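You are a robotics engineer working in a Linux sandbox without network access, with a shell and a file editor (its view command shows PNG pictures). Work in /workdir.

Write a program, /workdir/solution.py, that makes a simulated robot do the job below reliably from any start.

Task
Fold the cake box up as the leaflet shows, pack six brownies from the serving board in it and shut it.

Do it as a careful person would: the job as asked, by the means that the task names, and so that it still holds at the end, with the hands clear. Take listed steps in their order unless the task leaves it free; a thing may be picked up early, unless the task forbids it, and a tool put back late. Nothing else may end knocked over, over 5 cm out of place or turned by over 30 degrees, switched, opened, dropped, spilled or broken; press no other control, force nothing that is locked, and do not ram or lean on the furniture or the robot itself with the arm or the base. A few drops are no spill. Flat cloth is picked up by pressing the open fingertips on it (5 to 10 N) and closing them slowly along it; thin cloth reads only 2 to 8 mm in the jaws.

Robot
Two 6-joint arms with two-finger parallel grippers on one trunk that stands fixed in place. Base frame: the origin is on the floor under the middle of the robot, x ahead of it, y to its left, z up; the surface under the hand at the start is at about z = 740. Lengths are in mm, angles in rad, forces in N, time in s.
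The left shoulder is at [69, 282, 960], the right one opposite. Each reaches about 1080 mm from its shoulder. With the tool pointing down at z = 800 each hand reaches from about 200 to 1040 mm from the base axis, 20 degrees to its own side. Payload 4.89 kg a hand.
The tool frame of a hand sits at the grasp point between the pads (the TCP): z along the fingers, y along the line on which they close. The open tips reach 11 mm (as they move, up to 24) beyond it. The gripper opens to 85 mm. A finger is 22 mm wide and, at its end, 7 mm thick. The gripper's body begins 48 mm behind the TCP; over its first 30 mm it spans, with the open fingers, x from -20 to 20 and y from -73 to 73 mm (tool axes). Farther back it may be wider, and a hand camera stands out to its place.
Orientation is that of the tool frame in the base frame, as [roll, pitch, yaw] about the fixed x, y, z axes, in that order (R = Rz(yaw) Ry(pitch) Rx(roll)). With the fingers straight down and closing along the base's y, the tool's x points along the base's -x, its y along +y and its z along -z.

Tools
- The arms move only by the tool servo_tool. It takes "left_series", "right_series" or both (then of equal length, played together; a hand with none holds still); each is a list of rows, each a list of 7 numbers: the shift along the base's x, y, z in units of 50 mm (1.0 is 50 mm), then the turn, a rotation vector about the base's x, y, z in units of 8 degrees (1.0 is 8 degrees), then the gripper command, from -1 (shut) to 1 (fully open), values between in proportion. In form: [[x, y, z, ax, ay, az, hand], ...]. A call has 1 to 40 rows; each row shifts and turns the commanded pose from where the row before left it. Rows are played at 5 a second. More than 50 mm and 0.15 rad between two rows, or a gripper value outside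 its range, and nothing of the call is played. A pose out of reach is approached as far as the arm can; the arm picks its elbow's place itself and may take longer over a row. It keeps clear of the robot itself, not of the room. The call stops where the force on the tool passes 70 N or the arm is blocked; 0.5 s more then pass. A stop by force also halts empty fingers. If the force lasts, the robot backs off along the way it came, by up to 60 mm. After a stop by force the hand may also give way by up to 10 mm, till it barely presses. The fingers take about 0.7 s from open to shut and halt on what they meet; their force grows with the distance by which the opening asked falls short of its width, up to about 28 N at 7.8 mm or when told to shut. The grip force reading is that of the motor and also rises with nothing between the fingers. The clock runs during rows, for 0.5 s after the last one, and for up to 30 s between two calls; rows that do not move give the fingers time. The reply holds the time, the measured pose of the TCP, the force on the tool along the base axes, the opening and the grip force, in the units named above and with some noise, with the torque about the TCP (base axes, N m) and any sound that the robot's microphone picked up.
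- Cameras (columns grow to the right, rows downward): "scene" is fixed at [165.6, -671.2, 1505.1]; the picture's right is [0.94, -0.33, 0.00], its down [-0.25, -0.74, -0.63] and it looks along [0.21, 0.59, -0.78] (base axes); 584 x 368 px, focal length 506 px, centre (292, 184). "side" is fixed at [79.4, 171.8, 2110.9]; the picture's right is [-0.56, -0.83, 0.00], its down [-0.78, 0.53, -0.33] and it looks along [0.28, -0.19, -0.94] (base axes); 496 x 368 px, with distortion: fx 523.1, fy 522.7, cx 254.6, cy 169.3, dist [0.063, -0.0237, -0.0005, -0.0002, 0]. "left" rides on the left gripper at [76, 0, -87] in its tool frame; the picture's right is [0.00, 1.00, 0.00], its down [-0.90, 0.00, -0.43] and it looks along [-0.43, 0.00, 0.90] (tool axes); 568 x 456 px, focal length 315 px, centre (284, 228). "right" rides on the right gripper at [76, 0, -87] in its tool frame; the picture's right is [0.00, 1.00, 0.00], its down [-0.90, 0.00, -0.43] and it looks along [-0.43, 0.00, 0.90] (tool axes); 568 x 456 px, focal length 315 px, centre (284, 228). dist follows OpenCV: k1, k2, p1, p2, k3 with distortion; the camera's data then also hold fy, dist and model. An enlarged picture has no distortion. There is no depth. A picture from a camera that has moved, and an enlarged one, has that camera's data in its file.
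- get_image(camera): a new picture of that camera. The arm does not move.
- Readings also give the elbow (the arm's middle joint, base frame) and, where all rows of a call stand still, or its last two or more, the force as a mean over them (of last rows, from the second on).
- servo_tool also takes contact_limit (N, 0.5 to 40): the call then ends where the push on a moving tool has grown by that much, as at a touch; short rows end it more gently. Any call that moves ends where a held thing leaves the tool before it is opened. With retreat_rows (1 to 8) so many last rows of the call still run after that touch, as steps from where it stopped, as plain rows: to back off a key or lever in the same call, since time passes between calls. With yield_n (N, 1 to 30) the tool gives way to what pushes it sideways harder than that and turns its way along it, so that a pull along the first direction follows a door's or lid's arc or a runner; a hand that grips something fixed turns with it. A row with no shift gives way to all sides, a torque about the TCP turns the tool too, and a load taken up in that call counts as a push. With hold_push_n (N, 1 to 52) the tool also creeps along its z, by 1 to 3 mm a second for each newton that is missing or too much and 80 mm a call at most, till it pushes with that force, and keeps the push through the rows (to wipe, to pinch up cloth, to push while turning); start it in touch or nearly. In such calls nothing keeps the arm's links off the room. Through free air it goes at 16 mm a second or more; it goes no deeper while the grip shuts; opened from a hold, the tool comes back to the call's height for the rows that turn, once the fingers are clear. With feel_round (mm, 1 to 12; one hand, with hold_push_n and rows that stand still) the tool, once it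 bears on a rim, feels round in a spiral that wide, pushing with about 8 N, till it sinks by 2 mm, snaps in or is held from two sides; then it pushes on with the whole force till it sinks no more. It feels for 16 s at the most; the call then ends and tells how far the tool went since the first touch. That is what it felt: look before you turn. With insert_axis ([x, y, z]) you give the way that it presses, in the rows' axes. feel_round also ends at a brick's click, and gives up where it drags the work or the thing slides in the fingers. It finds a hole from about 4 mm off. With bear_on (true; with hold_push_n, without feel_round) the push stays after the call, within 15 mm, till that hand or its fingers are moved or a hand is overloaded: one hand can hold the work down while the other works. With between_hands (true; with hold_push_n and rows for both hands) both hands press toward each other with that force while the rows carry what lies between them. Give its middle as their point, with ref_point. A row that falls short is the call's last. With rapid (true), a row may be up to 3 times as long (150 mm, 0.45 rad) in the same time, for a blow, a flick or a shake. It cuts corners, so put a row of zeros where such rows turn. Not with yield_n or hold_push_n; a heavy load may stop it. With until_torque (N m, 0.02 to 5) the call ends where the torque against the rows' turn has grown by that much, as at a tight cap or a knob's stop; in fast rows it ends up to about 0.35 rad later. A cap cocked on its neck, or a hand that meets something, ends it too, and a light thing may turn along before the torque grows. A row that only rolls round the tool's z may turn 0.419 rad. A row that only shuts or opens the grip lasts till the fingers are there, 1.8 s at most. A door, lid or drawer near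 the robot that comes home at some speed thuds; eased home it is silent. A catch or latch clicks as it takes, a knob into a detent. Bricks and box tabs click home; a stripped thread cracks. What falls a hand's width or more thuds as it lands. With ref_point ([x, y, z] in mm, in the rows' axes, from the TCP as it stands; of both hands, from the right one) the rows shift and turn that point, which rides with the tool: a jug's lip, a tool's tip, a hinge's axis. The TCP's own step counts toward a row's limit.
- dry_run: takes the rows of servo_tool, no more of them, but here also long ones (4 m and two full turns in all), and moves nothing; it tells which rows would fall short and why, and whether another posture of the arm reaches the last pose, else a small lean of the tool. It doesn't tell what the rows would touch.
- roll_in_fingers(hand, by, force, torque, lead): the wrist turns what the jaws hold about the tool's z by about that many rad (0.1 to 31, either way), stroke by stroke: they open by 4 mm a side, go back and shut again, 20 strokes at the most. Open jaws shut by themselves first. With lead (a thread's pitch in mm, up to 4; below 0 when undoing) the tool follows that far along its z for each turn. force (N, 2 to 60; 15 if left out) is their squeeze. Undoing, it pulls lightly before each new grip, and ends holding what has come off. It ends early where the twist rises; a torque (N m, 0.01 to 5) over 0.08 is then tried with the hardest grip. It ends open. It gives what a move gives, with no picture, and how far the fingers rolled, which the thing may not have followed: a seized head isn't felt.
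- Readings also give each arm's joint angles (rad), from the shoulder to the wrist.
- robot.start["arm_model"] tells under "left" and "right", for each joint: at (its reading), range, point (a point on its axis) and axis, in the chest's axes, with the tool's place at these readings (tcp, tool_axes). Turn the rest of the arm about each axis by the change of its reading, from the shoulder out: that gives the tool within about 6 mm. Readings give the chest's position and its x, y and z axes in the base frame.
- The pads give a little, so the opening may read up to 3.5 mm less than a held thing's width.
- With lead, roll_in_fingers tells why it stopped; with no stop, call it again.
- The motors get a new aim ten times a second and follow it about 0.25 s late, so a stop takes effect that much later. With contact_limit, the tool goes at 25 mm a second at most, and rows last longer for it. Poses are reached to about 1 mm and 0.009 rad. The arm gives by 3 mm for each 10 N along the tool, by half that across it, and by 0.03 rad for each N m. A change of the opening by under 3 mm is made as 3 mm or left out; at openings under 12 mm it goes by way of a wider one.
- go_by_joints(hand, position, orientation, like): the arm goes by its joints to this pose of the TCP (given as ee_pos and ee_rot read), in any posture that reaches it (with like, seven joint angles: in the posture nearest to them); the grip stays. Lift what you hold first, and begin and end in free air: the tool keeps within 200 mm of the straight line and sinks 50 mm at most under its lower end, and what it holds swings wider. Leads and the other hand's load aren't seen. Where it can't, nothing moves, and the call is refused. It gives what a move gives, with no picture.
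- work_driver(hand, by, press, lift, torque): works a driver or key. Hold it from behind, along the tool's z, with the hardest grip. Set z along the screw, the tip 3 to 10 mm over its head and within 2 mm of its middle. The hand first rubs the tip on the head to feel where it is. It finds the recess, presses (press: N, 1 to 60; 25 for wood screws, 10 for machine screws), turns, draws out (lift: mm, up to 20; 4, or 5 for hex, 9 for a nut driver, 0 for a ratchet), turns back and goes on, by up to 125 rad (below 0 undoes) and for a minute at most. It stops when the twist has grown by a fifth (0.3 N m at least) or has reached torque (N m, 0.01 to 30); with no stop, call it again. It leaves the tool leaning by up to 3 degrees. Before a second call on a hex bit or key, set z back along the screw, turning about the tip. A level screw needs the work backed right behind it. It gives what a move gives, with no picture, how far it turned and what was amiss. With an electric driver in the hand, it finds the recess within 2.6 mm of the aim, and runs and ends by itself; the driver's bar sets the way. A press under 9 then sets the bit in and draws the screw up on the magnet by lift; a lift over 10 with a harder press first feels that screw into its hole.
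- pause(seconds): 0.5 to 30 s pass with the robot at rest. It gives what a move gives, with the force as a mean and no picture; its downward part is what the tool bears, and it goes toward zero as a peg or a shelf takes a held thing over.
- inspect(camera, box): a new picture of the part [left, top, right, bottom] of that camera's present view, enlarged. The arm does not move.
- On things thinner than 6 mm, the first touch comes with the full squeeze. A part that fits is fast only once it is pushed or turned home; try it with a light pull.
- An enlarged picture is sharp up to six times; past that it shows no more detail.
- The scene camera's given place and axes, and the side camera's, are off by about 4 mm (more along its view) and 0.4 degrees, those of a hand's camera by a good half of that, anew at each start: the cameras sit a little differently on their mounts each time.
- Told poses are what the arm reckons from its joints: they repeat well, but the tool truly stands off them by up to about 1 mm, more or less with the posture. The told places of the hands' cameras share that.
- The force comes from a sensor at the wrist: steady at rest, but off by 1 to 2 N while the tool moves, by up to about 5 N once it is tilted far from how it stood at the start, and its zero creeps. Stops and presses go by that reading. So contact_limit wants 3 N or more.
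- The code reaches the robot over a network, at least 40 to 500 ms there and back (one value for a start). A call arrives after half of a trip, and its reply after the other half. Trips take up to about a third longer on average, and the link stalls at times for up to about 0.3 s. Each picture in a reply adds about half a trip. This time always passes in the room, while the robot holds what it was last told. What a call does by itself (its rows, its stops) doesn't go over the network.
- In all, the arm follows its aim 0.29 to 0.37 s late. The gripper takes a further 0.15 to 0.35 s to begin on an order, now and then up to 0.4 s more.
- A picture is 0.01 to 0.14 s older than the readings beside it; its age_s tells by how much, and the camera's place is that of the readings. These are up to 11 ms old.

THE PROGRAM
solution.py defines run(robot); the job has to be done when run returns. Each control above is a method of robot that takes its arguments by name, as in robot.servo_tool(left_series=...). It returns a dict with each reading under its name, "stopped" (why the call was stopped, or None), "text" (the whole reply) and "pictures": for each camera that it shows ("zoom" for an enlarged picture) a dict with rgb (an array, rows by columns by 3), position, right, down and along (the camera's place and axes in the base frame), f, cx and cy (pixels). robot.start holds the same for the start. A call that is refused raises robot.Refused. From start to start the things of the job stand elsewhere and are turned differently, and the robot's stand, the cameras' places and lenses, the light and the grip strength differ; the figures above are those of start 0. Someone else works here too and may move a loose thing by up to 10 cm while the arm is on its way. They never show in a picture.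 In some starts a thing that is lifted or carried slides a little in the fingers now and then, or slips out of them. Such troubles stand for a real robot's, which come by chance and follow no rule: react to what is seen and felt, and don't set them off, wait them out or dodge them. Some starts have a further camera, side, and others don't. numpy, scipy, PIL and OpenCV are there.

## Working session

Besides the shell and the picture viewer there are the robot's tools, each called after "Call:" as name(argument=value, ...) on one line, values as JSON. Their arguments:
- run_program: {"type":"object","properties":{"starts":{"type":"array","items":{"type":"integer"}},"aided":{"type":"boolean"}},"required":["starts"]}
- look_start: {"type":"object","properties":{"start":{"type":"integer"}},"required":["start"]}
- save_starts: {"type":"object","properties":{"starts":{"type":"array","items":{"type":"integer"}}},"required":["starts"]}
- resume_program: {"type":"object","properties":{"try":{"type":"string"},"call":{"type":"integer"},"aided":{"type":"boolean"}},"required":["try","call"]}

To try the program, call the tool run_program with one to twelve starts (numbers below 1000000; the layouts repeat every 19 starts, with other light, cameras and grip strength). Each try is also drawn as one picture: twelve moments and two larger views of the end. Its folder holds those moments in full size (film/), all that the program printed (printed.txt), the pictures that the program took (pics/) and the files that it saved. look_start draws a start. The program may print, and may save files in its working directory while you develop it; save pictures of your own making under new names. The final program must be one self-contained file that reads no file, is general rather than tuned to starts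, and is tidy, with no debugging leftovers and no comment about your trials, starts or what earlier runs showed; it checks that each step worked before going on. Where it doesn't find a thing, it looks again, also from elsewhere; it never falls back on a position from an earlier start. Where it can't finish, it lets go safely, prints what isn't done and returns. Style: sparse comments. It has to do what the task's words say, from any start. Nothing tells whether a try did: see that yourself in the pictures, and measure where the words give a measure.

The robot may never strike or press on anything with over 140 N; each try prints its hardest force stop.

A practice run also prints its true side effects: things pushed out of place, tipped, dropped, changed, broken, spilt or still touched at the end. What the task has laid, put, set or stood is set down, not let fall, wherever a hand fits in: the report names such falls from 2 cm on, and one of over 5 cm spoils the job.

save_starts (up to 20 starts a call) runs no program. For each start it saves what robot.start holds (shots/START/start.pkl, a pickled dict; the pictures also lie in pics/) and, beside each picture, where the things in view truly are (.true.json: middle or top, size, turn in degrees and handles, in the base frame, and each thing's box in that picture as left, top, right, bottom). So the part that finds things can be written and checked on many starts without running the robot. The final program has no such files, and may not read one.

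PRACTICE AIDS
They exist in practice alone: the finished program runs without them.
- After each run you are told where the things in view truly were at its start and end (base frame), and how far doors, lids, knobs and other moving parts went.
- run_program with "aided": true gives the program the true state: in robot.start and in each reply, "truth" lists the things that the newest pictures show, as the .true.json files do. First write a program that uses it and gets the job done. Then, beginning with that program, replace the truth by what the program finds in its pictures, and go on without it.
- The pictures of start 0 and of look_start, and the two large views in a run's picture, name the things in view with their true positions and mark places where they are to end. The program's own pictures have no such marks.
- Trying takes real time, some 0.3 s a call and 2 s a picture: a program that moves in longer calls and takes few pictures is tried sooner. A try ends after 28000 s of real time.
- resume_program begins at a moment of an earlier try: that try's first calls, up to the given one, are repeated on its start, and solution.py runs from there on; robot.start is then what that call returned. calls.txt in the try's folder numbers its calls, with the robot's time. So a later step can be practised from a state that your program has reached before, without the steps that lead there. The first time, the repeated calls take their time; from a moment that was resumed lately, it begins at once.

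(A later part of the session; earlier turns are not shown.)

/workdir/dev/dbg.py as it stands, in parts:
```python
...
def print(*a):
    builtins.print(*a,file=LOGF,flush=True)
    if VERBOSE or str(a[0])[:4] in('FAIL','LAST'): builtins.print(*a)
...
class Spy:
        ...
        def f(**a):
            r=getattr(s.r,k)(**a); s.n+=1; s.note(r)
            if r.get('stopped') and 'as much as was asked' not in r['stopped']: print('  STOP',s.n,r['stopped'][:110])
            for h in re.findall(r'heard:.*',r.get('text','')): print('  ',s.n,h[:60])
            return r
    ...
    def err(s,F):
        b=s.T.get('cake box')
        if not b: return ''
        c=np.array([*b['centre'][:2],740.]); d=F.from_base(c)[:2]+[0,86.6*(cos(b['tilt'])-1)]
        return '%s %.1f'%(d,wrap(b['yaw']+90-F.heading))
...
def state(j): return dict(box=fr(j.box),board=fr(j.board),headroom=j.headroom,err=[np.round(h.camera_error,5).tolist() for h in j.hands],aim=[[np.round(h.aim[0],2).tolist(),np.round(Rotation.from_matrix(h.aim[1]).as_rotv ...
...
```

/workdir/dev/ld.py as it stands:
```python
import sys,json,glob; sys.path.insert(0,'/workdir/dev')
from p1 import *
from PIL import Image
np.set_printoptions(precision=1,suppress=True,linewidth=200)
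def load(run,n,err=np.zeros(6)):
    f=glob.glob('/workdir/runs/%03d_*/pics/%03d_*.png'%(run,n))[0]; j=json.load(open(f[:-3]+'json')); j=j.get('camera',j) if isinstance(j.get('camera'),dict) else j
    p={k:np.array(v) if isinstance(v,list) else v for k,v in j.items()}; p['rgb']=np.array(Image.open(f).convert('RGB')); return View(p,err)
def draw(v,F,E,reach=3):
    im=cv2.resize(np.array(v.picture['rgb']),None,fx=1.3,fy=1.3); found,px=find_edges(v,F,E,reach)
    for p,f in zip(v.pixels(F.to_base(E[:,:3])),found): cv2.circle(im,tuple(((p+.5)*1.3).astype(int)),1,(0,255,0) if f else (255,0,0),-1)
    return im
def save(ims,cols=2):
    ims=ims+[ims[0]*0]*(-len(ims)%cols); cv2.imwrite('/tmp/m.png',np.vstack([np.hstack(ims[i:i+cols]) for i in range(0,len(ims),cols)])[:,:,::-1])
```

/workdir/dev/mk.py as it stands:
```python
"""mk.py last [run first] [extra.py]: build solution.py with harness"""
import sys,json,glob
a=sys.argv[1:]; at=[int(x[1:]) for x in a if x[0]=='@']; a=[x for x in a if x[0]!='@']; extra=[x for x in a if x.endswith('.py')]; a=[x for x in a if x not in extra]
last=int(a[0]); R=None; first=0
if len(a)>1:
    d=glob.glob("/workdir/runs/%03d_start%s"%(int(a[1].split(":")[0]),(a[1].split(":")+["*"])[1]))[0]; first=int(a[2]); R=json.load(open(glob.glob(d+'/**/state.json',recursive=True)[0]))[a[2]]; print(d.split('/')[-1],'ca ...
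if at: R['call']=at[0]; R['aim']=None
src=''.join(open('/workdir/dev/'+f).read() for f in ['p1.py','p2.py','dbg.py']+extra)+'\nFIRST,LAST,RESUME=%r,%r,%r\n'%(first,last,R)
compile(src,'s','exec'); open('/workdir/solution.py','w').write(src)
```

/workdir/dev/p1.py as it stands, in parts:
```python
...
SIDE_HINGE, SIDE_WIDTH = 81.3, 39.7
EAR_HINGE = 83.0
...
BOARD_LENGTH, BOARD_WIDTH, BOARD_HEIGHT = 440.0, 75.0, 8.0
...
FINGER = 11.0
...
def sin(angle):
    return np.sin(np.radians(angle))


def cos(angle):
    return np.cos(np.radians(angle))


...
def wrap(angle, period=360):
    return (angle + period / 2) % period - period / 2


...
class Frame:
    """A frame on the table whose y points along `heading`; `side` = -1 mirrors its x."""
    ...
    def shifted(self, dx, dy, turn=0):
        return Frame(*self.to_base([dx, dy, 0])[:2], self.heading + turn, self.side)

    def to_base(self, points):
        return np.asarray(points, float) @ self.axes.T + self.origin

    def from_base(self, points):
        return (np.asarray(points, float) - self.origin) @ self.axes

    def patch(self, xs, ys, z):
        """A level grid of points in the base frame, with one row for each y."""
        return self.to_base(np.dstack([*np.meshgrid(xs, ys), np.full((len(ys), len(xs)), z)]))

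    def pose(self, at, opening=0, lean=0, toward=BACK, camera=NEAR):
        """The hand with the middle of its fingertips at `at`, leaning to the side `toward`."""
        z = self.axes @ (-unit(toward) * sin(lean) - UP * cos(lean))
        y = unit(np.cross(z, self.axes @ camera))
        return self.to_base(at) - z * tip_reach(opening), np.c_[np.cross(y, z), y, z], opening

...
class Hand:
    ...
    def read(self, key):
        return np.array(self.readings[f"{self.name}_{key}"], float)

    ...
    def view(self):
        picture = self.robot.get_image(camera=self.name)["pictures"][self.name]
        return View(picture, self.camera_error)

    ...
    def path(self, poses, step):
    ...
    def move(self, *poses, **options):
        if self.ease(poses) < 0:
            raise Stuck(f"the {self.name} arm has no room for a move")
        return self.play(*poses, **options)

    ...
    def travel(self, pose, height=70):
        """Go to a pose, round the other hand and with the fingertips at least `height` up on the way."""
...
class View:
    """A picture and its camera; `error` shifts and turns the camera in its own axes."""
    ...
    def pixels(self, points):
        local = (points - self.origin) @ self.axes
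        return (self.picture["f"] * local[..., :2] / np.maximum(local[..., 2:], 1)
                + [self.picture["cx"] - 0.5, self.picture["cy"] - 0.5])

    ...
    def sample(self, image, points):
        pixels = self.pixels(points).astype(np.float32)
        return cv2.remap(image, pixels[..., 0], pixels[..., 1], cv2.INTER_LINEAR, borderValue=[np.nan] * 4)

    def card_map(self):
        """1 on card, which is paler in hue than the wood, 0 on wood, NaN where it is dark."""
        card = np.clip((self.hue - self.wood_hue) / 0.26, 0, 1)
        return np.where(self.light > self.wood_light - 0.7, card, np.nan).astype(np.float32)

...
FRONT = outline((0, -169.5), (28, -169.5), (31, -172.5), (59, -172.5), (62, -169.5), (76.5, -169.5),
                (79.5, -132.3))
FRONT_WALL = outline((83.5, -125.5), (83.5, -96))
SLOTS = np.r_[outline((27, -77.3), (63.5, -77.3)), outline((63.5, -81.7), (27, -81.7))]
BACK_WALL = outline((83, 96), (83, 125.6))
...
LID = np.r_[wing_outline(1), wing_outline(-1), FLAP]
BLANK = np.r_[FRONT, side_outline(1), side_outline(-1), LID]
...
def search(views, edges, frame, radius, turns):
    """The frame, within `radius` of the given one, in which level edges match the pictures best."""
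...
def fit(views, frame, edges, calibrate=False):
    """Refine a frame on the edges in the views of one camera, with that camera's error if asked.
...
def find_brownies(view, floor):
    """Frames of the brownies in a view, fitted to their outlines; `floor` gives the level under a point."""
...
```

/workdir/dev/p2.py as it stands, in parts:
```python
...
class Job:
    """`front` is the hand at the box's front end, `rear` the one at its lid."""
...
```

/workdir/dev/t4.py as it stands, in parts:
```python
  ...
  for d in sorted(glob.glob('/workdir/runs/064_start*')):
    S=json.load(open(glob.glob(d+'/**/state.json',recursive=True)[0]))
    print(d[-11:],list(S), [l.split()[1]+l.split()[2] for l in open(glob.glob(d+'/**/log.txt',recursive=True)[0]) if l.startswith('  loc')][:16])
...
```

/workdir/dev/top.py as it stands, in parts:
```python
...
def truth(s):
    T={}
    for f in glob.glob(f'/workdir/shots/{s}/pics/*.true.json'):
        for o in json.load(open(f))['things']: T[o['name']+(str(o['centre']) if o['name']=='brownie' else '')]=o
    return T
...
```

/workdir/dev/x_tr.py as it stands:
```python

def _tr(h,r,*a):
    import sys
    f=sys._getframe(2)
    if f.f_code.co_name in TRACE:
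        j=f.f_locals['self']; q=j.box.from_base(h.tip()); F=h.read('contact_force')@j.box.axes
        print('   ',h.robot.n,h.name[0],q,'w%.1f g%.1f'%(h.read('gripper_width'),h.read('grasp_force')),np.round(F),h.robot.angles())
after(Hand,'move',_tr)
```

```bash
cd /workdir/dev; cat > x_exp.py <<'EOF'
TRACE=['fold_ear']
VERBOSE=True
def fold_ear(self, hand, s, end):
    way = [(135, 92), (125, 104)]
    for a in (*range(-10, 160, 20), 160):
        along, across = np.array([-sin(a), cos(a)]), np.array([cos(a), sin(a)])
        way.append(EAR_HINGE + 28 * along + (1.5 + np.abs(across) @ [FINGER, 8]) * across)
    def at(point, z=12):
        return self.box.pose([s * point[0], end * point[1], z])
    hand.travel(at(way[0]))
    for p in way:
        hand.move(at(p), step=6); print('       plan',np.array(p),self.robot.err(self.box))
    hand.view()
def fold_ears(self):
    b=self.robot.T['cake box']; print(b)
    self.box=Frame(566,-8,b['yaw']+90,self.box.side); print(self.robot.err(self.box))
    fold_ear(self,self.front,-1,-1)
Job.fold_ears=fold_ears
EOF
python mk.py 2 87:45 2 @105 x_tr.py x_exp.py; sed -n 95,112p ../runs/087_start45/calls.txt; grep -E 'ear |loc|DONE|boxmove|earcheck' ../runs/087_start39/log.txt | sed -n '/DONE 1/,/DONE 2/p'
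```

```text
087_start45 call 77
95 250.3 s servo_tool
96 252.9 s servo_tool
97 254.9 s servo_tool
98 256.8 s servo_tool
99 260.7 s servo_tool
100 260.7 s get_image
101 263.2 s servo_tool
102 269.2 s servo_tool
103 272.3 s servo_tool
104 274.1 s servo_tool
105 278.0 s servo_tool
106 280.8 s servo_tool
107 286.9 s servo_tool
108 289.9 s servo_tool
109 291.7 s servo_tool
110 295.6 s servo_tool
111 297.8 s servo_tool
112 297.9 s get_image
DONE 1 the sides call 77 t214 Lbe=-12 Lfe=-12 Ls=85 Rbe=-30 Rs=90
  loc 84 l [ 0.2 -0.5] 0.1 f42 Lfe=-12 Ls=85 Rfe=-30 Rs=90
  earcheck 1 1 0.00 0.06
  earcheck -1 1 0.34 0.11
  ear 87 Lfe=-12 Ls=85 Rbe=83 Rfe=-30 Rs=84
  ear 90 Lbe=85 Lfe=-12 Ls=81 Rfe=-30 Rs=84
  loc 92 l [ 0.2 -0.4] 0.1 f52 Lfe=-12 Ls=81 Rbe=83 Rfe=-30 Rs=84
  earcheck -1 1 0.00 0.61
  earcheck 1 1 0.00 0.13
  loc 100 r [-1.   0.6] 0.2 f19 Lbe=85 Ls=81 Rbe=83 Rs=84
  earcheck 1 -1 0.00 0.04
  earcheck -1 -1 0.44 0.17
  ear 105 Lbe=85 Lfe=83 Ls=86 Rbe=83 Rs=84
  boxmove 107 [595.  51.] [608.  66.]
  ear 110 Lbe=85 Ls=86 Rbe=83 Rfe=51 Rs=90
  loc 112 r [-1.5  0.1] -0.4 f32 Lbe=85 Lfe=83 Ls=86 Rbe=83 Rs=90
  earcheck 1 -1 0.00 0.69
  earcheck -1 -1 0.00 0.08
  ear 117 Lbe=85 Lfe=83 Ls=86 Rbe=83 Rfe=83 Rs=90
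  loc 119 r [-1.   0.9] -0.3 f34 Lbe=85 Lfe=83 Ls=86 Rbe=83 Rfe=83 Rs=90
  earcheck -1 -1 0.00 0.66
DONE 2 the ears call 119 t343 Lbe=85 Lfe=83 Ls=86 Rbe=83 Rfe=83 Rs=90
```

Call:
resume_program(try="087_start45", call=105, aided=true)

```text
start 45: the program ran to its end; ended at 295 s after 15 calls; force stops 0; side effects: brownie box is still touched; brownie box right front ear is still touched; picture: runs/089_start45/film.png
truly, at the start (base frame, mm): cake box middle [604.0, 63.0, 742.0], turned -51.0 degrees; brownie middle [644.0, -217.0, 759.0], turned -133.0 degrees; cake box inside top [606.0, 64.0, 743.0], turned -51.0 degrees; brownie middle [599.0, -274.0, 759.0], turned -129.0 degrees; brownie middle [740.0, -110.0, 759.0], turned -130.0 degrees; brownie middle [830.0, 3.0, 759.0], turned -128.0 degrees; brownie middle [785.0, -54.0, 759.0], turned -135.0 degrees; brownie middle [689.0, -161.0, 759.0], turned -126.0 degrees; leaflet middle [821.0, -295.0, 873.0], turned -137.0 degrees; cake box left lid wing middle [709.0, 267.0, 741.0], turned to 0.0 degrees (shut 90.0, open 0.0); cake box left back ear middle [622.0, 208.0, 742.0], turned to 0.0 degrees (shut 90.0, open 0.0); cake box lid middle [765.0, 194.0, 741.0], turned to 0.1 degrees (shut 90.0, open 0.0); cake box back wall middle [687.0, 130.0, 742.0], turned to -0.1 degrees (shut 90.0, open 0.0); cake box lid flap middle [839.0, 255.0, 741.0], turned to 0.0 degrees (shut 90.0, open 0.0); cake box left side middle [540.0, 141.0, 742.0], turned to -0.0 degrees (shut 90.0, open 0.0); cake box right lid wing middle [825.0, 125.0, 741.0], turned to 0.0 degrees (shut 90.0, open 0.0)
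truly, at the end (base frame, mm): cake box middle [567.0, -8.0, 741.0], turned -41.0 degrees; brownie middle [644.0, -217.0, 759.0], turned -133.0 degrees; cake box inside top [568.0, -6.0, 743.0], turned -41.0 degrees; brownie middle [599.0, -274.0, 759.0], turned -129.0 degrees; brownie middle [740.0, -110.0, 759.0], turned -130.0 degrees; brownie middle [830.0, 3.0, 759.0], turned -128.0 degrees; brownie middle [785.0, -54.0, 759.0], turned -135.0 degrees; brownie middle [689.0, -161.0, 759.0], turned -126.0 degrees; cake box right front ear middle [583.0, -102.0, 761.0], turned to 159.6 degrees (shut 90.0, open 0.0); cake box back wall middle [636.0, 72.0, 741.0], turned to 0.4 degrees (shut 90.0, open 0.0); cake box left back ear middle [577.0, 97.0, 763.0], turned to 82.8 degrees (shut 90.0, open 0.0); cake box right back ear middle [670.0, 18.0, 762.0], turned to 80.0 degrees (shut 90.0, open 0.0); cake box right side middle [629.0, -62.0, 761.0], turned to 85.5 degrees (shut 90.0, open 0.0); cake box front wall middle [497.0, -88.0, 741.0], turned to -0.1 degrees (shut 90.0, open 0.0); cake box wall top middle [482.0, -105.0, 741.0], turned to 0.0 degrees (shut 90.0, open 0.0); cake box left side middle [504.0, 47.0, 761.0], turned to 84.7 degrees (shut 90.0, open 0.0)
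truly, parts that move: cake box left lid wing turns from 90 (shut) to 0 (open) degrees: 0 at the start, 0 to 0 on the way, 0 at the end; cake box left back ear turns from 90 (shut) to 0 (open) degrees: 0 at the start, -25 to 160.3 on the way, 82.8 at the end; cake box lid turns from 90 (shut) to 0 (open) degrees: 0.1 at the start, -0.4 to 0.2 on the way, -0.3 at the end; cake box back wall turns from 90 (shut) to 0 (open) degrees: -0.1 at the start, -0.2 to 0.5 on the way, 0.4 at the end; cake box lid flap turns from 90 (shut) to 0 (open) degrees: 0 at the start, 0 to 0 on the way, 0 at the end; cake box left side turns from 90 (shut) to 0 (open) degrees: -0 at the start, -0 to 145.2 on the way, 84.7 at the end; cake box right lid wing turns from 90 (shut) to 0 (open) degrees: 0 at the start, 0 to 0 on the way, 0 at the end; cake box right front ear turns from 90 (shut) to 0 (open) degrees: -0 at the start, -64.4 to 159.6 on the way, 159.6 at the end
{'name': 'cake box', 'centre': [566.0, -8.0, 741.0], 'size': [163.0, 173.0, 3.0], 'yaw': -41.0, 'tilt': 0, 'foot_top_z': [740.0, 743.0]}
[0. 0.] 0.0
    108 r [-134.9  -91.4   12.3] w0.0 g21.0 [ 0. -0.  1.] Lbe=83 Ls=85 Rbe=80 Rfe=-31 Rs=84
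       plan [135  92] [0. 0.] 0.0
    109 r [-124.7 -103.9   12.5] w0.0 g21.1 [-1. -0. -0.] Lbe=83 Ls=85 Rbe=80 Rfe=-31 Rs=84
       plan [125 104] [0. 0.] 0.0
    110 r [-101.  -107.7   11.8] w0.0 g21.3 [-1. -1.  0.] Lbe=83 Ls=85 Rbe=80 Rfe=-7 Rs=84
       plan [101.4 108.2] [0. 0.] 0.0
    111 r [ -91.6 -112.5   12.6] w0.0 g21.1 [-0. -1. -0.] Lbe=83 Ls=85 Rbe=80 Rfe=9
       plan [ 91.7 113. ] [0. 0.] 0.0
    112 r [ -82.  -114.3   12.4] w0.0 g21.3 [-0. -1. -0.] Lbe=83 Ls=85 Rbe=80 Rfe=25
       plan [ 82.  114.8] [0. 0.] 0.0
    113 r [ -71.6 -111.5   12.4] w0.0 g21.3 [-1. -2.  1.] Lbe=83 Rbe=80 Rfe=48 Rs=92
       plan [ 71.  112.3] [0. 0.] 0.0
    114 r [ -61.4 -103.7   12.5] w0.0 g21.1 [-1. -1. -0.] Lbe=83 Rbe=80 Rfe=75 Rs=92
       plan [ 61.1 104.6] [0. 0.] 0.0
    115 r [-55.4 -92.5  12.5] w0.0 g21.4 [ 0. -2. -0.] Lbe=83 Rbe=80 Rfe=104 Rs=92
       plan [55.  92.5] [-0.8  0.7] 0.0
    116 r [-52.2 -85.4  12.8] w0.0 g21.5 [ 0. -2.  0.] Lbe=83 Rbe=80 Rfe=119 Rs=92
       plan [52.3 85.4] [-0.8  0.7] 0.0
    117 r [-51.8 -75.9  12.3] w0.0 g21.3 [ 0. -1.  1.] Lbe=83 Rbe=80 Rfe=133 Rs=89
       plan [52.1 76.3] [-0.8  0.7] 0.0
    118 r [-56.1 -66.1  12.4] w0.0 g21.3 [ 1. -1.  0.] Lbe=83 Ls=85 Rbe=80 Rfe=149 Rs=86
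       plan [56.  66.3] [-0.8  0.7] 0.0
    119 r [-59.7 -61.3  11.9] w0.0 g20.7 [ 1. -1. -0.] Lbe=83 Ls=85 Rbe=80 Rfe=159 Rs=86
       plan [59.7 61.7] [-0.8  0.7] 0.0
LAST 2 the ears call 120 t295 Lbe=83 Ls=85 Rbe=80 Rfe=160 Rs=86
```

```bash
cd /workdir/runs; ls 087_start47/pics | grep png | tr '\n' ' '; ls 087_start45/pics | grep png | tr '\n' ' '; python - <<'EOF'
import glob,cv2,numpy as np
a=sorted(glob.glob('087_start47/pics/*.png'))[-3]; b=sorted(glob.glob('087_start45/pics/*.png'))[-1]; print(a,b)
cv2.imwrite('/tmp/m.png',np.hstack([cv2.resize(cv2.imread(f),None,fx=1.4,fy=1.4,interpolation=cv2.INTER_CUBIC) for f in (a,b)]))
EOF
grep -h earcheck 08[47]*/log.txt | awk '{print $2,$3,$4,$5}' | sort | tr '\n' ';'
```

```text
000_left.png 000_right.png 000_scene.png 000_side.png 007_right.png 009_right.png 012_right.png 016_left.png 018_left.png 021_left.png 031_left.png 056_left.png 062_left.png 073_left.png 082_left.png 103_left.png 113_right.png 123_right.png 129_right.png 135_right.png 000_left.png 000_right.png 000_scene.png 000_side.png 006_left.png 009_left.png 011_left.png 015_right.png 018_right.png 020_right.png 030_right.png 054_right.png 060_left.png 071_left.png 079_right.png 101_right.png 111_left.png 121_left.png 130_right.png 144_right.png 087_start47/pics/123_right.png 087_start45/pics/144_right.png
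-1 -1 0.00 0.08;-1 -1 0.00 0.10;-1 -1 0.00 0.40;-1 -1 0.00 0.49;-1 -1 0.00 0.57;-1 -1 0.00 0.64;-1 -1 0.00 0.66;-1 -1 0.00 0.69;-1 -1 0.00 0.77;-1 -1 0.00 0.98;-1 -1 0.00 1.06;-1 -1 0.00 1.13;-1 -1 0.00 1.53;-1 -1 0.00 1.78;-1 -1 0.00 2.35;-1 -1 0.31 0.18;-1 -1 0.44 0.17;-1 -1 0.46 0.15;-1 -1 0.57 0.15;-1 -1 0.82 0.09;-1 -1 0.94 0.10;-1 -1 0.97 0.08;-1 -1 0.97 0.08;-1 -1 0.99 0.07;-1 -1 0.99 0.08;-1 -1 1.00 0.05;-1 -1 1.00 0.07;-1 -1 1.00 0.07;-1 -1 1.00 0.08;-1 1 0.00 0.40;-1 1 0.00 0.48;-1 1 0.00 0.59;-1 1 0.00 0.61;-1 1 0.00 0.64;-1 1 0.00 0.66;-1 1 0.00 0.70;-1 1 0.00 0.82;-1 1 0.00 0.91;-1 1 0.00 0.93;-1 1 0.00 0.97;-1 1 0.00 1.12;-1 1 0.00 1.34;-1 1 0.00 1.60;-1 1 0.00 1.76;-1 1 0.28 0.09;-1 1 0.33 0.15;-1 1 0.34 0.11;-1 1 0.51 0.08;-1 1 0.61 0.08;-1 1 0.70 0.13;-1 1 0.84 0.06;-1 1 0.86 0.07;-1 1 0.93 0.10;-1 1 0.95 0.09;-1 1 0.96 0.06;-1 1 0.96 0.11;-1 1 0.96 0.14;-1 1 0.97 0.05;-1 1 0.99 0.07;1 -1 0.00 0.02;1 -1 0.00 0.02;1 -1 0.00 0.03;1 -1 0.00 0.03;1 -1 0.00 0.04;1 -1 0.00 0.04;1 -1 0.00 0.04;1 -1 0.00 0.04;1 -1 0.00 0.05;1 -1 0.00 0.06;1 -1 0.00 0.06;1 -1 0.00 0.48;1 -1 0.00 0.67;1 -1 0.00 0.69;1 -1 0.00 0.74;1 -1 0.00 0.75;1 -1 0.00 0.94;1 -1 0.00 1.05;1 -1 0.00 1.17;1 -1 0.00 1.18;1 -1 0.00 1.24;1 -1 0.00 1.51;1 -1 0.00 1.90;1 -1 0.00 2.18;1 -1 0.00 2.62;1 -1 0.07 0.05;1 -1 0.20 0.05;1 -1 0.21 0.03;1 1 0.00 0.04;1 1 0.00 0.04;1 1 0.00 0.04;1 1 0.00 0.04;1 1 0.00 0.05;1 1 0.00 0.05;1 1 0.00 0.05;1 1 0.00 0.05;1 1 0.00 0.05;1 1 0.00 0.05;1 1 0.00 0.05;1 1 0.00 0.05;1 1 0.00 0.06;1 1 0.00 0.06;1 1 0.00 0.07;1 1 0.00 0.08;1 1 0.00 0.09;1 1 0.00 0.09;1 1 0.00 0.13;1 1 0.00 0.63;1 1 0.00 0.82;1 1 0.00 0.98;1 1 0.00 1.01;1 1 0.00 1.09;1 1 0.00 1.12;1 1 0.00 1.15;1 1 0.00 1.18;1 1 0.00 1.20;1 1 0.00 1.26;1 1 0.00 2.01;1 1 0.00 2.09;1 1 0.00 4.00;
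```

View /tmp/m.png

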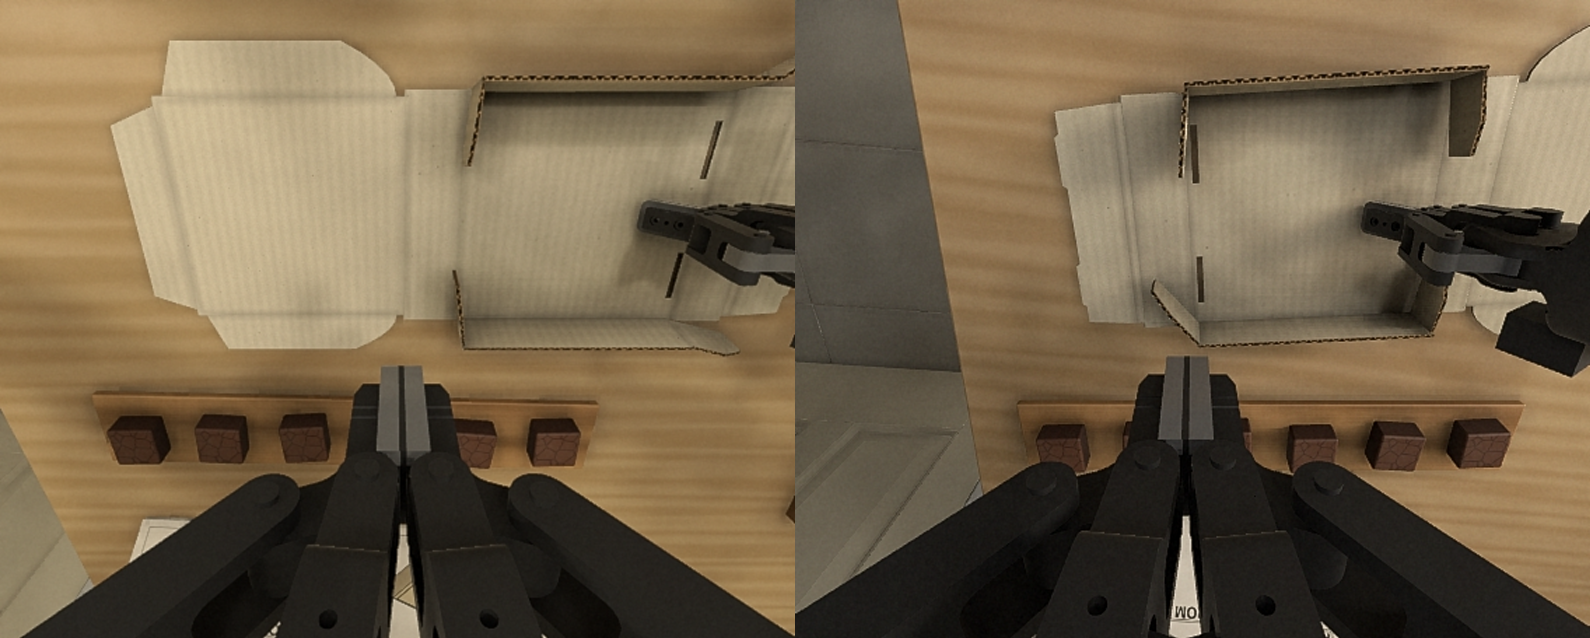

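```bash
cd /workdir/dev; cat t4.py | head -20; cat > t_ear.py <<'EOF'
import json,glob,os,re,numpy as np,cv2
exec(open('p1.py').read()+open('p2.py').read())
def load(path,err):
    d=json.load(open(path[:-4]+'.json')); d={k:(np.array(v) if isinstance(v,list) else v) for k,v in d.items()}; d['rgb']=cv2.imread(path)[...,::-1]; return View(d,np.array(err))
def measure(box,view,s,end):
    best=0
    for turn in (-15,-9,-3,3):
        ear = box.shifted(s * SIDE_HINGE, end * EAR_HINGE, turn * s * end * box.side)
        light = np.log(view.sample(view.rgb, ear.patch(-s * np.arange(6, 37), end * np.arange(-6, 7), 40)).sum(2))
        best=max(best,np.median(np.abs(light[:, 6:] + light[:, :-6] - 2 * light[:, 3:-3]), 1).max())
    return best
for r in sorted(glob.glob('../runs/08[47]*')):
    S=json.load(open(r+'/state.json'))
    if '2' not in S: continue
    st=S['2']; box=Frame(*st['box'])
    calls=[l.split() for l in open(r+'/calls.txt')]; gi=[int(c[0]) for c in calls if c[-1]=='get_image']
    pics=[p for p in sorted(glob.glob(r+'/pics/*.png')) if not os.path.basename(p).startswith('000')]
    hi=S['3']['call'] if '3' in S else 200; out=[]
    for n,p in zip(gi,pics):
        if st['call']<n<=hi and 'scene' not in p:
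            hand='left' if 'left' in p else 'right'; v=load(p,st['err'][hand=='right'])
            end=-1 if (hand=='left')==(box.side>0) else 1
            E=np.r_[LID,BACK_WALL] if end>0 else np.r_[FRONT,SLOTS,FRONT_WALL]
            if end<0 and '3' in S and n==hi: box=Frame(*S['3']['box'])
            b=fit([v],box,E)[0]
            out.append('%+d:%.2f %.2f'%(end,*(measure(b,v,s,end) for s in(1,-1))))
    print(r[-11:],' | '.join(out))
EOF
python t_ear.py
```

```text
from ld import *
import os
def loadf(f,err=np.zeros(6)):
    j=json.load(open(f[:-3]+'json')); j=j.get('camera',j) if isinstance(j.get('camera'),dict) else j
    p={k:np.array(v) if isinstance(v,list) else v for k,v in j.items()}; p['rgb']=np.array(Image.open(f).convert('RGB')); return View(p,err)
if __name__=='__main__':
  for d in sorted(glob.glob('/workdir/runs/064_start*')):
    S=json.load(open(glob.glob(d+'/**/state.json',recursive=True)[0]))
    print(d[-11:],list(S), [l.split()[1]+l.split()[2] for l in open(glob.glob(d+'/**/log.txt',recursive=True)[0]) if l.startswith('  loc')][:16])
    print(' '.join(os.path.basename(f)[:-4] for f in sorted(glob.glob(d+'/pics/*.png')))[:900])
084_start29 +1:0.06 0.12 | +1:1.01 0.63 | -1:0.17 0.11 | -1:2.41 1.86
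084_start30 +1:0.04 0.06 | +1:0.66 0.53 | -1:0.10 0.14 | -1:0.77 0.81
084_start31 +1:0.08 0.10 | +1:3.70 1.62 | -1:0.10 0.10 | -1:0.43 0.44
084_start32 +1:0.05 0.06 | +1:1.22 0.65 | -1:0.21 0.08 | -1:1.63 1.46
084_start35 +1:0.05 0.11 | +1:1.16 1.26 | -1:0.12 0.08 | -1:1.58 1.29
084_start37 +1:0.07 0.08 | +1:1.04 0.55 | -1:0.19 0.07 | -1:0.84 0.74
087_start38 +1:0.04 0.07 | +1:2.04 0.99 | -1:0.11 0.10 | -1:1.04 1.18
087_start39 +1:0.06 0.08 | +1:0.75 0.54 | -1:0.12 0.07 | -1:0.72 0.07 | -1:0.70 0.57
087_start40 +1:0.06 0.09 | +1:1.15 0.89 | -1:0.12 0.05 | -1:1.08 0.74
087_start41 +1:0.05 0.08 | +1:1.06 0.85 | -1:0.12 0.07 | -1:0.58 0.49
087_start43 +1:0.10 0.09 | +1:1.46 1.22 | -1:0.28 0.08 | -1:0.91 0.80
087_start44 +1:0.05 0.08 | +1:1.20 0.65 | -1:0.09 0.10 | -1:0.91 0.40
087_start45 +1:0.05 0.08 | +1:0.58 0.50 | -1:0.18 0.10 | -1:1.29 0.12
087_start46 +1:0.08 0.08 | +1:1.80 1.56 | -1:0.14 0.06 | -1:1.24 0.94
087_start47 +1:0.05 0.08 | +1:0.98 1.14 | +1:1.15 0.85 | +1:1.14 0.98
```

```bash
cd /workdir/dev; cat m3.py; cat m5.py; cat mock.py 2>/dev/null | head -80; ls
```

```text
from mock2 import *
import mock2
for n in eval(sys.argv[1]):
    for Y in eval(sys.argv[2]):
        J=trial(n,Y); best={}
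        for m,g,h,w in LOG:
            if m<0.25 or g<7:
                k=w.split('/')[0].split(':')[0][:9]+':'+w.split('/')[-1]+h; o=best.get(k,(9,999)); best[k]=(min(o[0],m),min(o[1],g))
        print(n,'Y%.0f'%J.board.from_base(J.box.origin)[1],'; '.join('%s%s%s'%(k,' m%.2f'%v[0] if v[0]<.25 else '',' g%.0f'%v[1] if v[1]<7 else '') for k,v in sorted(best.items(),key=lambda kv:min(kv[1][0],kv[1][1]/100))[:4]),flush=True)
from mock2 import *
import mock2
J=trial(int(sys.argv[1]),0)
k=0
for m,g,h,w in LOG:
    if (m<float(sys.argv[2]) or g<8) and k<12: print('%.2f %.0f'%(m,g),h,w); k+=1
import sys,pickle,json,numpy as np,importlib.util,traceback
from scipy.spatial.transform import Rotation as Rot
A=np.array
def truth(s):
    t={}
    for cam in ['scene','side','left','right']:
        for o in json.load(open(f'/workdir/shots/{s}/pics/000_{cam}.true.json'))['things']: t[o['name']+(str(o['centre']) if o['name']=='brownie' else '')]=o
    return list(t.values())
class Mock:
    class Refused(Exception): pass
    def __init__(s,n,S):
        s.start=pickle.load(open(f'/workdir/shots/{n}/start.pkl','rb')); s.start['truth']=truth(n); s.S=S
        s.arm={h:S.Arm(s.start['arm_model'][h],A([0,0,960.])) for h in ('left','right')}
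        s.q={h:A(s.start[h+'_joint angles'])[S.Arm.J] for h in s.arm}; s.g={h:85 for h in s.arm}
        s.P={h:(A(s.start[h+'_ee_pos']),Rot.from_euler('xyz',s.start[h+'_ee_rot']).as_matrix()) for h in s.arm}
    def rep(s):
        r={'stopped':None,'text':'','time':0,'truth':s.start['truth'],'pictures':{'x':None}}
        for h in s.arm:
            r[h+'_ee_pos']=s.P[h][0]; r[h+'_ee_rot']=Rot.from_matrix(s.P[h][1]).as_euler('xyz'); r[h+'_gripper_width']=s.g[h]; r[h+'_grasp_force']=0
            r[h+'_joint angles']=np.insert(s.q[h],2,0); r[h+'_contact_force']=r[h+'_mean force']=r[h+'_moment']=[0,0,0]
        return r
    def servo_tool(s,**k):
        for h in s.arm:
            for r in k.get(h+'_series',[]):
                s.P[h]=(s.P[h][0]+A(r[:3])*50,Rot.from_rotvec(np.radians(8)*A(r[3:6])).as_matrix()@s.P[h][1]); s.g[h]=(r[6]+1)*42.5
                s.q[h],e=s.arm[h].ik(s.q[h],*s.P[h])
        return s.rep()
    def pause(s,**k): return s.rep()
    get_image=inspect=pause
if __name__=='__main__':
    import io,contextlib
    sp=importlib.util.spec_from_file_location('S','/workdir/solution.py'); S=importlib.util.module_from_spec(sp); sp.loader.exec_module(S)
    for n in sys.argv[1:]:
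        o=io.StringIO()
        with contextlib.redirect_stdout(o):
            try: S.run(Mock(int(n),S))
            except Exception as e: print('CHECK EXC',[(f.name,f.lineno,f.line[:70]) for f in traceback.extract_tb(e.__traceback__) if f.name not in('go','check','<module>')],repr(e))
        print(n,'\n'.join(l for l in o.getvalue().split('\n') if l.startswith('CHECK')))
cols.py
dbg.py
e1.py
e10.py
e11.py
e12.py
e13.py
e14.py
e15.py
e16.py
e17.py
e18.py
e19.py
e2.py
e3.py
e4.py
e5.py
e6.py
e7.py
e8.py
e9.py
geo.py
kin.py
km.py
km2.py
ld.py
lib0.py
lib1.py
lib2.py
m3.py
m4.py
m5.py
mk.py
mk.sh
mock.py
mock2.py
mont.py
p1.py
p1_064.py
p2.py
p2_064.py
p2_075.py
p2_084.py
p2_old.py
rect.py
smoke.py
t1.py
t2.py
t3.py
t4.py
t5.py
t6.py
t7.py
t_ear.py
tb.py
tb2.py
top.py
tv.py
x_creep.py
x_exp.py
x_pk.py
x_roll.py
x_shut.py
x_tr.py
x_v.py
```

```bash
cd /workdir/dev; cat mock2.py smoke.py; python - <<'EOF'
import pickle,numpy as np
for n in range(0,59):
    s=pickle.load(open(f'/workdir/shots/{n}/start.pkl','rb'))
    if n%19==4 or n<3: print(n,s['left_ee_pos'],s['right_ee_pos'],s['left_ee_rot'],s['chest position'])
P=np.array([[*pickle.load(open(f'/workdir/shots/{n}/start.pkl','rb'))[k+'_ee_pos']] for n in range(59) for k in ('left','right')]).reshape(59,6)
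print(P.min(0),P.max(0))
EOF
nproc; time python m5.py 42 0.25
```

```text
"""kinematic mock: python mock2.py starts Ys"""
import sys,pickle,traceback,numpy as np
exec(open('/workdir/dev/p1.py').read()+open('/workdir/dev/p2.py').read())
sys.path.insert(0,'/workdir/dev'); from top import truth
A=np.array
class Mock:
    class Refused(Exception): pass
    def __init__(s,n):
        s.start=pickle.load(open(f'/workdir/shots/{n}/start.pkl','rb')); s.T=truth(n); s.rows=0; s.calls=0
        s.arm={h:Arm(s.start['arm_model'][h],s.start['chest position']) for h in ('left','right')}
        s.q={h:A(s.start[h+'_joint angles'])[Arm.JOINTS] for h in s.arm}; s.g={h:85 for h in s.arm}
        s.P={h:(A(s.start[h+'_ee_pos']),Rotation.from_euler('xyz',s.start[h+'_ee_rot']).as_matrix()) for h in s.arm}; s.k=0
    def rep(s):
        r={'stopped':None,'text':'heard: click, click'}; s.calls+=1
        for h in s.arm:
            r[h+'_ee_pos']=s.P[h][0]; r[h+'_ee_rot']=Rotation.from_matrix(s.P[h][1]).as_euler('xyz'); r[h+'_gripper_width']=s.g[h]+2; r[h+'_grasp_force']=2
            r[h+'_joint angles']=np.insert(s.q[h],2,0); r[h+'_mean force']=[0,0,0]
        return r
    def servo_tool(s,**k):
        for h in s.arm:
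            for r in k.get(h+'_series',[]):
                assert np.linalg.norm(r[:3])<=1.0001 and np.linalg.norm(r[3:6])*8<8.6
                s.P[h]=(s.P[h][0]+A(r[:3])*50,Rotation.from_rotvec(np.radians(8)*A(r[3:6])).as_matrix()@s.P[h][1]); s.g[h]=(r[6]+1)*42.5
                s.q[h],e=s.arm[h].inverse(s.q[h],s.P[h]); s.rows+=1
            if 'hold_push_n' in k and h+'_series' in k: s.deep=h
        return s.rep()
    def pause(s,**k): return s.rep()
LOG=[]
def where():
    return '/'.join('%s:%d'%(f.name,f.lineno-OFF) for f in traceback.extract_stack() if f.filename=='<string>' and f.name not in('move','travel','<module>','<genexpr>'))
OFF=open('/workdir/dev/p1.py').read().count('\n')
_move=Hand.move
def move(self,*poses,step=40,rest=0,**o):
    path=self.path(poses,40); ob=self.other.arm.capsules(self.other.joints(),self.other.aim[2]); P=list(self.postures(path)); m=min(p[0] for p in P); g=min(clearance(p[1],ob) for p in P); LOG.append((m,g,self.name[0],where()))
    R=self.robot; q=self.joints()
    for p in path: q,_=self.arm.inverse(q,p)
    R.q[self.name]=q; R.P[self.name]=path[-1][:2]; R.g[self.name]=path[-1][2]; self.aim=path[-1]; self.readings.update(R.rep()); self.clicks+=2
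    R.rows+=len(self.path(poses,step))+rest
    return False
Hand.move=move
def touch(self,pose): self.move(raised(pose,5)); return True
Hand.touch=touch
Hand.force=lambda s:np.zeros(3)
Hand.view=lambda s:None
class MJ(Job):
    def survey(s):
        b=s.robot.T['cake box']; s.br=[Frame(*o['centre'][:2],o['yaw']) for o in s.robot.T.values() if o['name']=='brownie']
        blank=Frame(*b['centre'][:2],b['yaw']+90); row=A([f.origin for f in s.br])
        side=-np.sign(blank.from_base(row.mean(0))[0]); s.box=Frame(*blank.origin[:2],blank.heading,side)
        s.front,s.rear=s.hands if side>0 else s.hands[::-1]
        middle=row.mean(0); heading=bearing(np.linalg.svd(row-middle)[2][0])
        s.board=Frame(*middle[:2],s.box.heading+wrap(heading-s.box.heading,180),side)
        if getattr(s,'jit',None) is not None: s.box=s.box.shifted(*s.jit)
        s.mock_calibrate()
    def mock_calibrate(s):
        for hand in s.hands: hand.travel(s.rest_pose(hand),300)
        for hand,y in ((s.rear,110),(s.front,30)):
            s.step_aside(hand.other)
            for t in (0,45,-45): s.look(hand,y,turn=t)
    def locate(s,hand,edges,y): return s.look(hand,y)
    def lies_flat(s,v,e): return len(e)<45 and e[0,2]>40
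    def ear_is_out(s,*a): return False
    def filled(s,*a): return False
    def is_shut(s):
        s.look(s.front,0); s.step_aside(s.front); s.rear.travel(s.box.pose([-40, 150, 110], 0, 35), s.headroom); s.step_aside(s.rear); return True
    def fold_panel(s,*a,**k):
        f=[np.zeros(3),s.box.axes@a[2]*5]; Hand.force=lambda h:f.pop(0); r=Job.fold_panel(s,*a,**k); return r
    def fold_back_wall(s):
        f=[np.zeros(3),UP*5]; Hand.force=lambda h:f.pop(0); Job.fold_back_wall(s)
    def pack(s):
        global find_brownies
        hand=s.front; s.locate(hand,RIM,0); s.loose_brownies=lambda v:[1]; s.seek_brownies()
        for b,spot in zip(sorted(s.br,key=lambda b:s.box.from_base(b.origin)[1]),s.SPOTS):
            find_brownies=lambda *a:[b]; hand=s.pack_one(b,spot); s.locate(hand,RIM,0)
def trial(n,Y,first=0,last=9,jit=None):
    LOG.clear(); R=Mock(n); J=MJ(R); J.Y=Y; J.jit=jit
    for k,(name,step) in enumerate(J.steps()):
        if k<=last: step()
    return J
if __name__=='__main__':
    for n in eval(sys.argv[1]):
        for Y in eval(sys.argv[2]):
            J=trial(n,Y); a=min(LOG,key=lambda l:l[0]); b=min(LOG,key=lambda l:l[1])
            print(n,Y,'side %d hd %.0f'%(J.box.side,J.box.heading),'m %.2f %s %s'%(a[0],*a[2:]),'| g %.0f %s %s'%b[1:],J.robot.rows,J.robot.calls,flush=True)
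"""run solution.py against a dummy robot that replays the start; catches typos early"""
import pickle,runpy,os,json,numpy as np
os.chdir('/tmp')
class R:
    class Refused(Exception): pass
    def __init__(s):
        s.start=pickle.load(open('/workdir/shots/0/start.pkl','rb')); s.n=0
        s.start['truth']=[dict(name='cake box',centre=[374,-56,742],yaw=175,tilt=0)]
    def __getattr__(s,k):
        def f(**a):
            s.n+=1
            if s.n>12: raise s.Refused('smoke end')
            return dict(s.start,stopped=None,text='')
        return f
runpy.run_path('/workdir/solution.py')['run'](R()); print('smoke ok')
0 [651.3, 322.1, 1008.4] [593.0, -197.9, 1034.6] [-3.14, 0.0, 3.141] [0.1, 0.2, 960.0]
1 [541.5, 145.4, 1051.4] [561.8, -286.0, 1015.0] [-3.141, 0.0, 3.14] [-0.0, -0.1, 960.2]
2 [633.0, 214.0, 1001.2] [585.9, -291.9, 981.0] [3.135, 0.0, 3.135] [0.0, 0.1, 960.0]
4 [652.9, 217.1, 1064.2] [654.9, -343.8, 985.9] [3.141, 0.0, -3.141] [-0.0, 0.1, 959.9]
23 [515.7, 219.7, 1062.9] [673.7, -254.1, 1055.1] [-3.142, 0.0, -3.141] [0.1, 0.1, 960.0]
42 [536.0, 164.7, 1050.9] [694.2, -318.0, 1006.1] [-3.141, 0.002, -3.14] [0.1, 0.0, 960.1]
[ 505.8   94.1  975.1  509.  -460.8  973.4] [ 705.2  409.  1084.9  702.2 -145.2 1079.5]
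2Traceback (most recent call last):
  File "/workdir/dev/m5.py", line 3, in <module>
    J=trial(int(sys.argv[1]),0)
  File "/workdir/dev/mock2.py", line 78, in trial
    if k<=last: step()
                ~~~~^^
  File "/workdir/dev/mock2.py", line 74, in pack
    find_brownies=lambda *a:[b]; hand=s.pack_one(b,spot); s.locate(hand,RIM,0)
                                      ~~~~~~~~~~^^^^^^^^
TypeError: Job.pack_one() missing 1 required positional argument: 'opening'

real	0m2.748s
user	0m2.910s
sys	0m0.032s
```

```bash
cd /workdir/dev; sed -i 's/s.pack_one(b,spot);/s.pack_one(b,spot,36.5);/' mock2.py; cat > t_sv.py <<'EOF'
import pickle,sys,json,cv2,numpy as np
exec(open('p1.py').read()+open('p2.py').read())
from top import truth
def load(path):
    d=json.load(open(path[:-4]+'.json')); d={k:(np.array(v) if isinstance(v,list) else v) for k,v in d.items()}; d['rgb']=cv2.imread(path)[...,::-1]; return View(d)
for n in eval(sys.argv[1]):
    st=pickle.load(open(f'/workdir/shots/{n}/start.pkl','rb')); T=truth(n); b=T['cake box']
    views=[View(st['pictures'][c]) for c in ('scene','left','right')]
    if len(sys.argv)>2: views=[load(f'{sys.argv[2]}/pics/000_{c}.png') for c in ('scene','left','right')]
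    score,blank=search(views,BLANK,Frame(600,0,0),420,range(0,360,3))
    br=[[f.origin for f in find_brownies(v,lambda _:BOARD_HEIGHT)] for v in views]; B=sum(br,[])
    tb=np.array([o['centre'] for o in T.values() if o['name']=='brownie'])
    false=[np.round(p[:2]).tolist() for p in B if np.linalg.norm(tb[:,:2]-p[:2],axis=1).min()>25]
    print(n,'%.2f'%score,np.round(blank.origin[:2]-b['centre'][:2]),round(wrap(blank.heading-b['yaw']-90)),[len(x) for x in br],'x %.0f'%blank.from_base(np.median(B,0))[0] if B else None,'true x %.0f'%blank.from_base(tb.mean(0))[0],false,flush=True)
EOF
python t_sv.py "[42]" ../runs/087_start42;  python t_sv.py "range(0,59)"
```

```text
42 0.34 [496. -41.] -162 [1, 4, 3] x -247 true x -238 []
0 0.76 [ 5. -1.] -1 [6, 2, 4] x -165 true x -162 []
1 0.81 [0. 4.] -1 [6, 4, 2] x 185 true x 185 []
2 0.50 [-6.  2.] 0 [6, 2, 3] x -154 true x -144 []
3 0.45 [3. 6.] 1 [6, 1, 5] x -241 true x -247 []
4 0.61 [-3. -4.] 0 [3, 5, 3] x -233 true x -226 [[1459.0, 1292.0], [1480.0, 1157.0], [889.0, 791.0]]
5 0.76 [-1.  2.] 0 [6, 2, 2] x -196 true x -196 []
6 0.63 [-3.  0.] 0 [4, 3, 4] x -218 true x -238 []
7 0.81 [-1.  2.] 0 [6, 2, 5] x 222 true x 226 []
8 0.62 [1. 2.] 1 [5, 1, 2] x -209 true x -203 []
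9 0.65 [-6. -4.] 0 [4, 2, 6] x -244 true x -235 []
10 0.69 [ 1. -1.] 1 [6, 2, 6] x 211 true x 223 []
11 0.64 [-0. -3.] 0 [6, 3, 3] x -248 true x -251 []
12 0.71 [ 1. -0.] 1 [6, 4, 5] x -196 true x -182 []
13 0.85 [-2. -2.] 0 [6, 3, 3] x -206 true x -208 []
14 0.60 [7. 6.] 0 [5, 1, 6] x -169 true x -168 []
15 0.68 [-13. -17.] 0 [6, 2, 2] x -186 true x -182 []
16 0.76 [7. 6.] -1 [9, 1, 2] x 206 true x 209 [[2372.0, 480.0], [2221.0, 382.0], [2132.0, 270.0], [1412.0, 409.0]]
17 0.69 [ 2. -2.] -2 [6, 2, 4] x -195 true x -202 []
18 0.76 [ 2. -1.] 0 [6, 2, 2] x -190 true x -184 []
19 0.62 [-3. -1.] -1 [3, 3, 0] x -168 true x -170 []
20 0.82 [4. 4.] -1 [4, 3, 6] x 180 true x 183 []
21 0.46 [2. 6.] 0 [6, 4, 4] x -155 true x -146 []
22 0.51 [3. 6.] 1 [6, 2, 6] x -245 true x -247 []
23 0.51 [1. 5.] 0 [4, 4, 4] x -238 true x -222 []
24 0.68 [-5. -1.] 1 [6, 1, 2] x -187 true x -197 []
25 0.42 [-11.  12.] 0 [3, 4, 4] x -234 true x -251 []
26 0.84 [3. 2.] 0 [2, 2, 6] x 213 true x 224 []
27 0.48 [1. 2.] 1 [4, 1, 3] x -200 true x -203 []
28 0.68 [-6. -8.] 0 [9, 2, 4] x -249 true x -233 [[2051.0, 208.0], [1973.0, 102.0], [1369.0, 304.0]]
29 0.64 [ 5. -1.] 1 [2, 3, 3] x 229 true x 221 []
30 0.51 [-4. -7.] 0 [4, 3, 3] x -275 true x -256 []
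31 0.59 [-2.  4.] -2 [7, 2, 1] x -161 true x -182 [[2078.0, 252.0], [1995.0, 145.0], [1358.0, 333.0]]
32 0.81 [2. 2.] 0 [3, 2, 2] x -216 true x -208 []
33 0.60 [ 7. -2.] 0 [0, 2, 6] x -161 true x -162 []
34 0.79 [-1. -1.] 0 [6, 1, 2] x -189 true x -185 []
35 0.65 [ 3. -2.] -1 [5, 3, 4] x 215 true x 205 []
36 0.54 [-10.  -2.] -2 [6, 2, 6] x -210 true x -212 []
37 0.79 [ 2. -5.] 0 [6, 2, 4] x -188 true x -181 []
38 0.77 [-3.  3.] -1 [5, 4, 2] x -167 true x -170 []
39 0.82 [0. 4.] -1 [4, 2, 3] x 186 true x 185 []
40 0.51 [2. 2.] 0 [1, 2, 6] x -86 true x -142 []
41 0.60 [-1.  2.] 1 [6, 3, 6] x -245 true x -245 []
42 0.34 [496. -41.] -162 [1, 4, 3] x -247 true x -238 []
43 0.73 [3. 3.] 1 [6, 2, 3] x -187 true x -193 []
44 0.51 [ 9. -4.] 0 [6, 2, 4] x -231 true x -226 []
45 0.78 [-1. 10.] 0 [2, 2, 4] x 219 true x 232 []
46 0.64 [-3. -2.] 1 [6, 2, 6] x -202 true x -202 []
47 0.53 [-2. -0.] 0 [7, 1, 6] x -233 true x -235 [[-788.0, -912.0]]
48 0.69 [1. 3.] 1 [6, 2, 6] x 213 true x 226 []
49 0.53 [4. 1.] 0 [3, 4, 3] x -227 true x -245 []
50 0.59 [-2.  4.] -2 [5, 2, 4] x -164 true x -182 []
51 0.82 [2. 2.] 0 [5, 2, 3] x -209 true x -208 []
52 0.74 [3. 2.] 0 [5, 1, 6] x -166 true x -168 []
53 0.81 [-1. -1.] 0 [6, 3, 4] x -186 true x -185 []
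54 0.74 [-1.  2.] -1 [0, 1, 5] x 209 true x 211 []
55 0.67 [-5. -0.] 1 [2, 3, 6] x -208 true x -200 [[1563.0, -25.0], [1510.0, 119.0]]
56 0.84 [-2. -1.] 0 [5, 2, 1] x -187 true x -187 []
57 0.73 [1. 3.] -1 [4, 4, 3] x -166 true x -166 [[704.0, 814.0]]
58 0.82 [0. 0.] -1 [9, 4, 6] x 180 true x 182 [[2105.0, 238.0], [2016.0, 123.0], [1739.0, 164.0]]
```

```bash
cd /workdir/dev; cat > t_sv2.py <<'EOF'
import pickle,sys,json,cv2,numpy as np
exec(open('p1.py').read()+open('p2.py').read())
from top import truth
rows=[]
for n in eval(sys.argv[1]):
    st=pickle.load(open(f'/workdir/shots/{n}/start.pkl','rb')); T=truth(n); b=T['cake box']; F=Frame(*b['centre'][:2],b['yaw']+90)
    views=[View(st['pictures'][c]) for c in ('scene','left','right')]
    r1=[];r2=[]
    for v in views:
        im=(v.rgb[...,::-1]-2).astype(np.uint8).copy(); c=v.card_map(); m=np.dstack([np.nan_to_num(c)*255]*3).astype(np.uint8); m[np.isnan(c)]=(120,0,0)
        for p in v.pixels(F.to_base(BLANK[::3,:3])): cv2.circle(m,tuple(int(x) for x in p),1,(0,0,255),-1)
        r1.append(cv2.resize(im,(500,360))); r2.append(cv2.resize(m,(500,360)))
        print(n,'wood hue %.2f light %.2f'%(v.wood_hue,v.wood_light),'alone %.2f'%search([v],BLANK,F,20,(-2,0,2))[0])
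    print('all %.2f'%search(views,BLANK,F,20,(-2,0,2))[0])
    rows+=[np.hstack(r1),np.hstack(r2)]
cv2.imwrite('/tmp/m.png',np.vstack(rows))
EOF
python t_sv2.py "[42,25]"
```

```text
42 wood hue -0.55 light 4.84 alone 0.31
42 wood hue -0.61 light 4.62 alone 0.46
42 wood hue -0.58 light 4.65 alone 0.21
all 0.33
25 wood hue -0.45 light 4.64 alone 0.53
25 wood hue -0.49 light 4.65 alone 0.19
25 wood hue -0.50 light 4.71 alone 0.13
all 0.42
```

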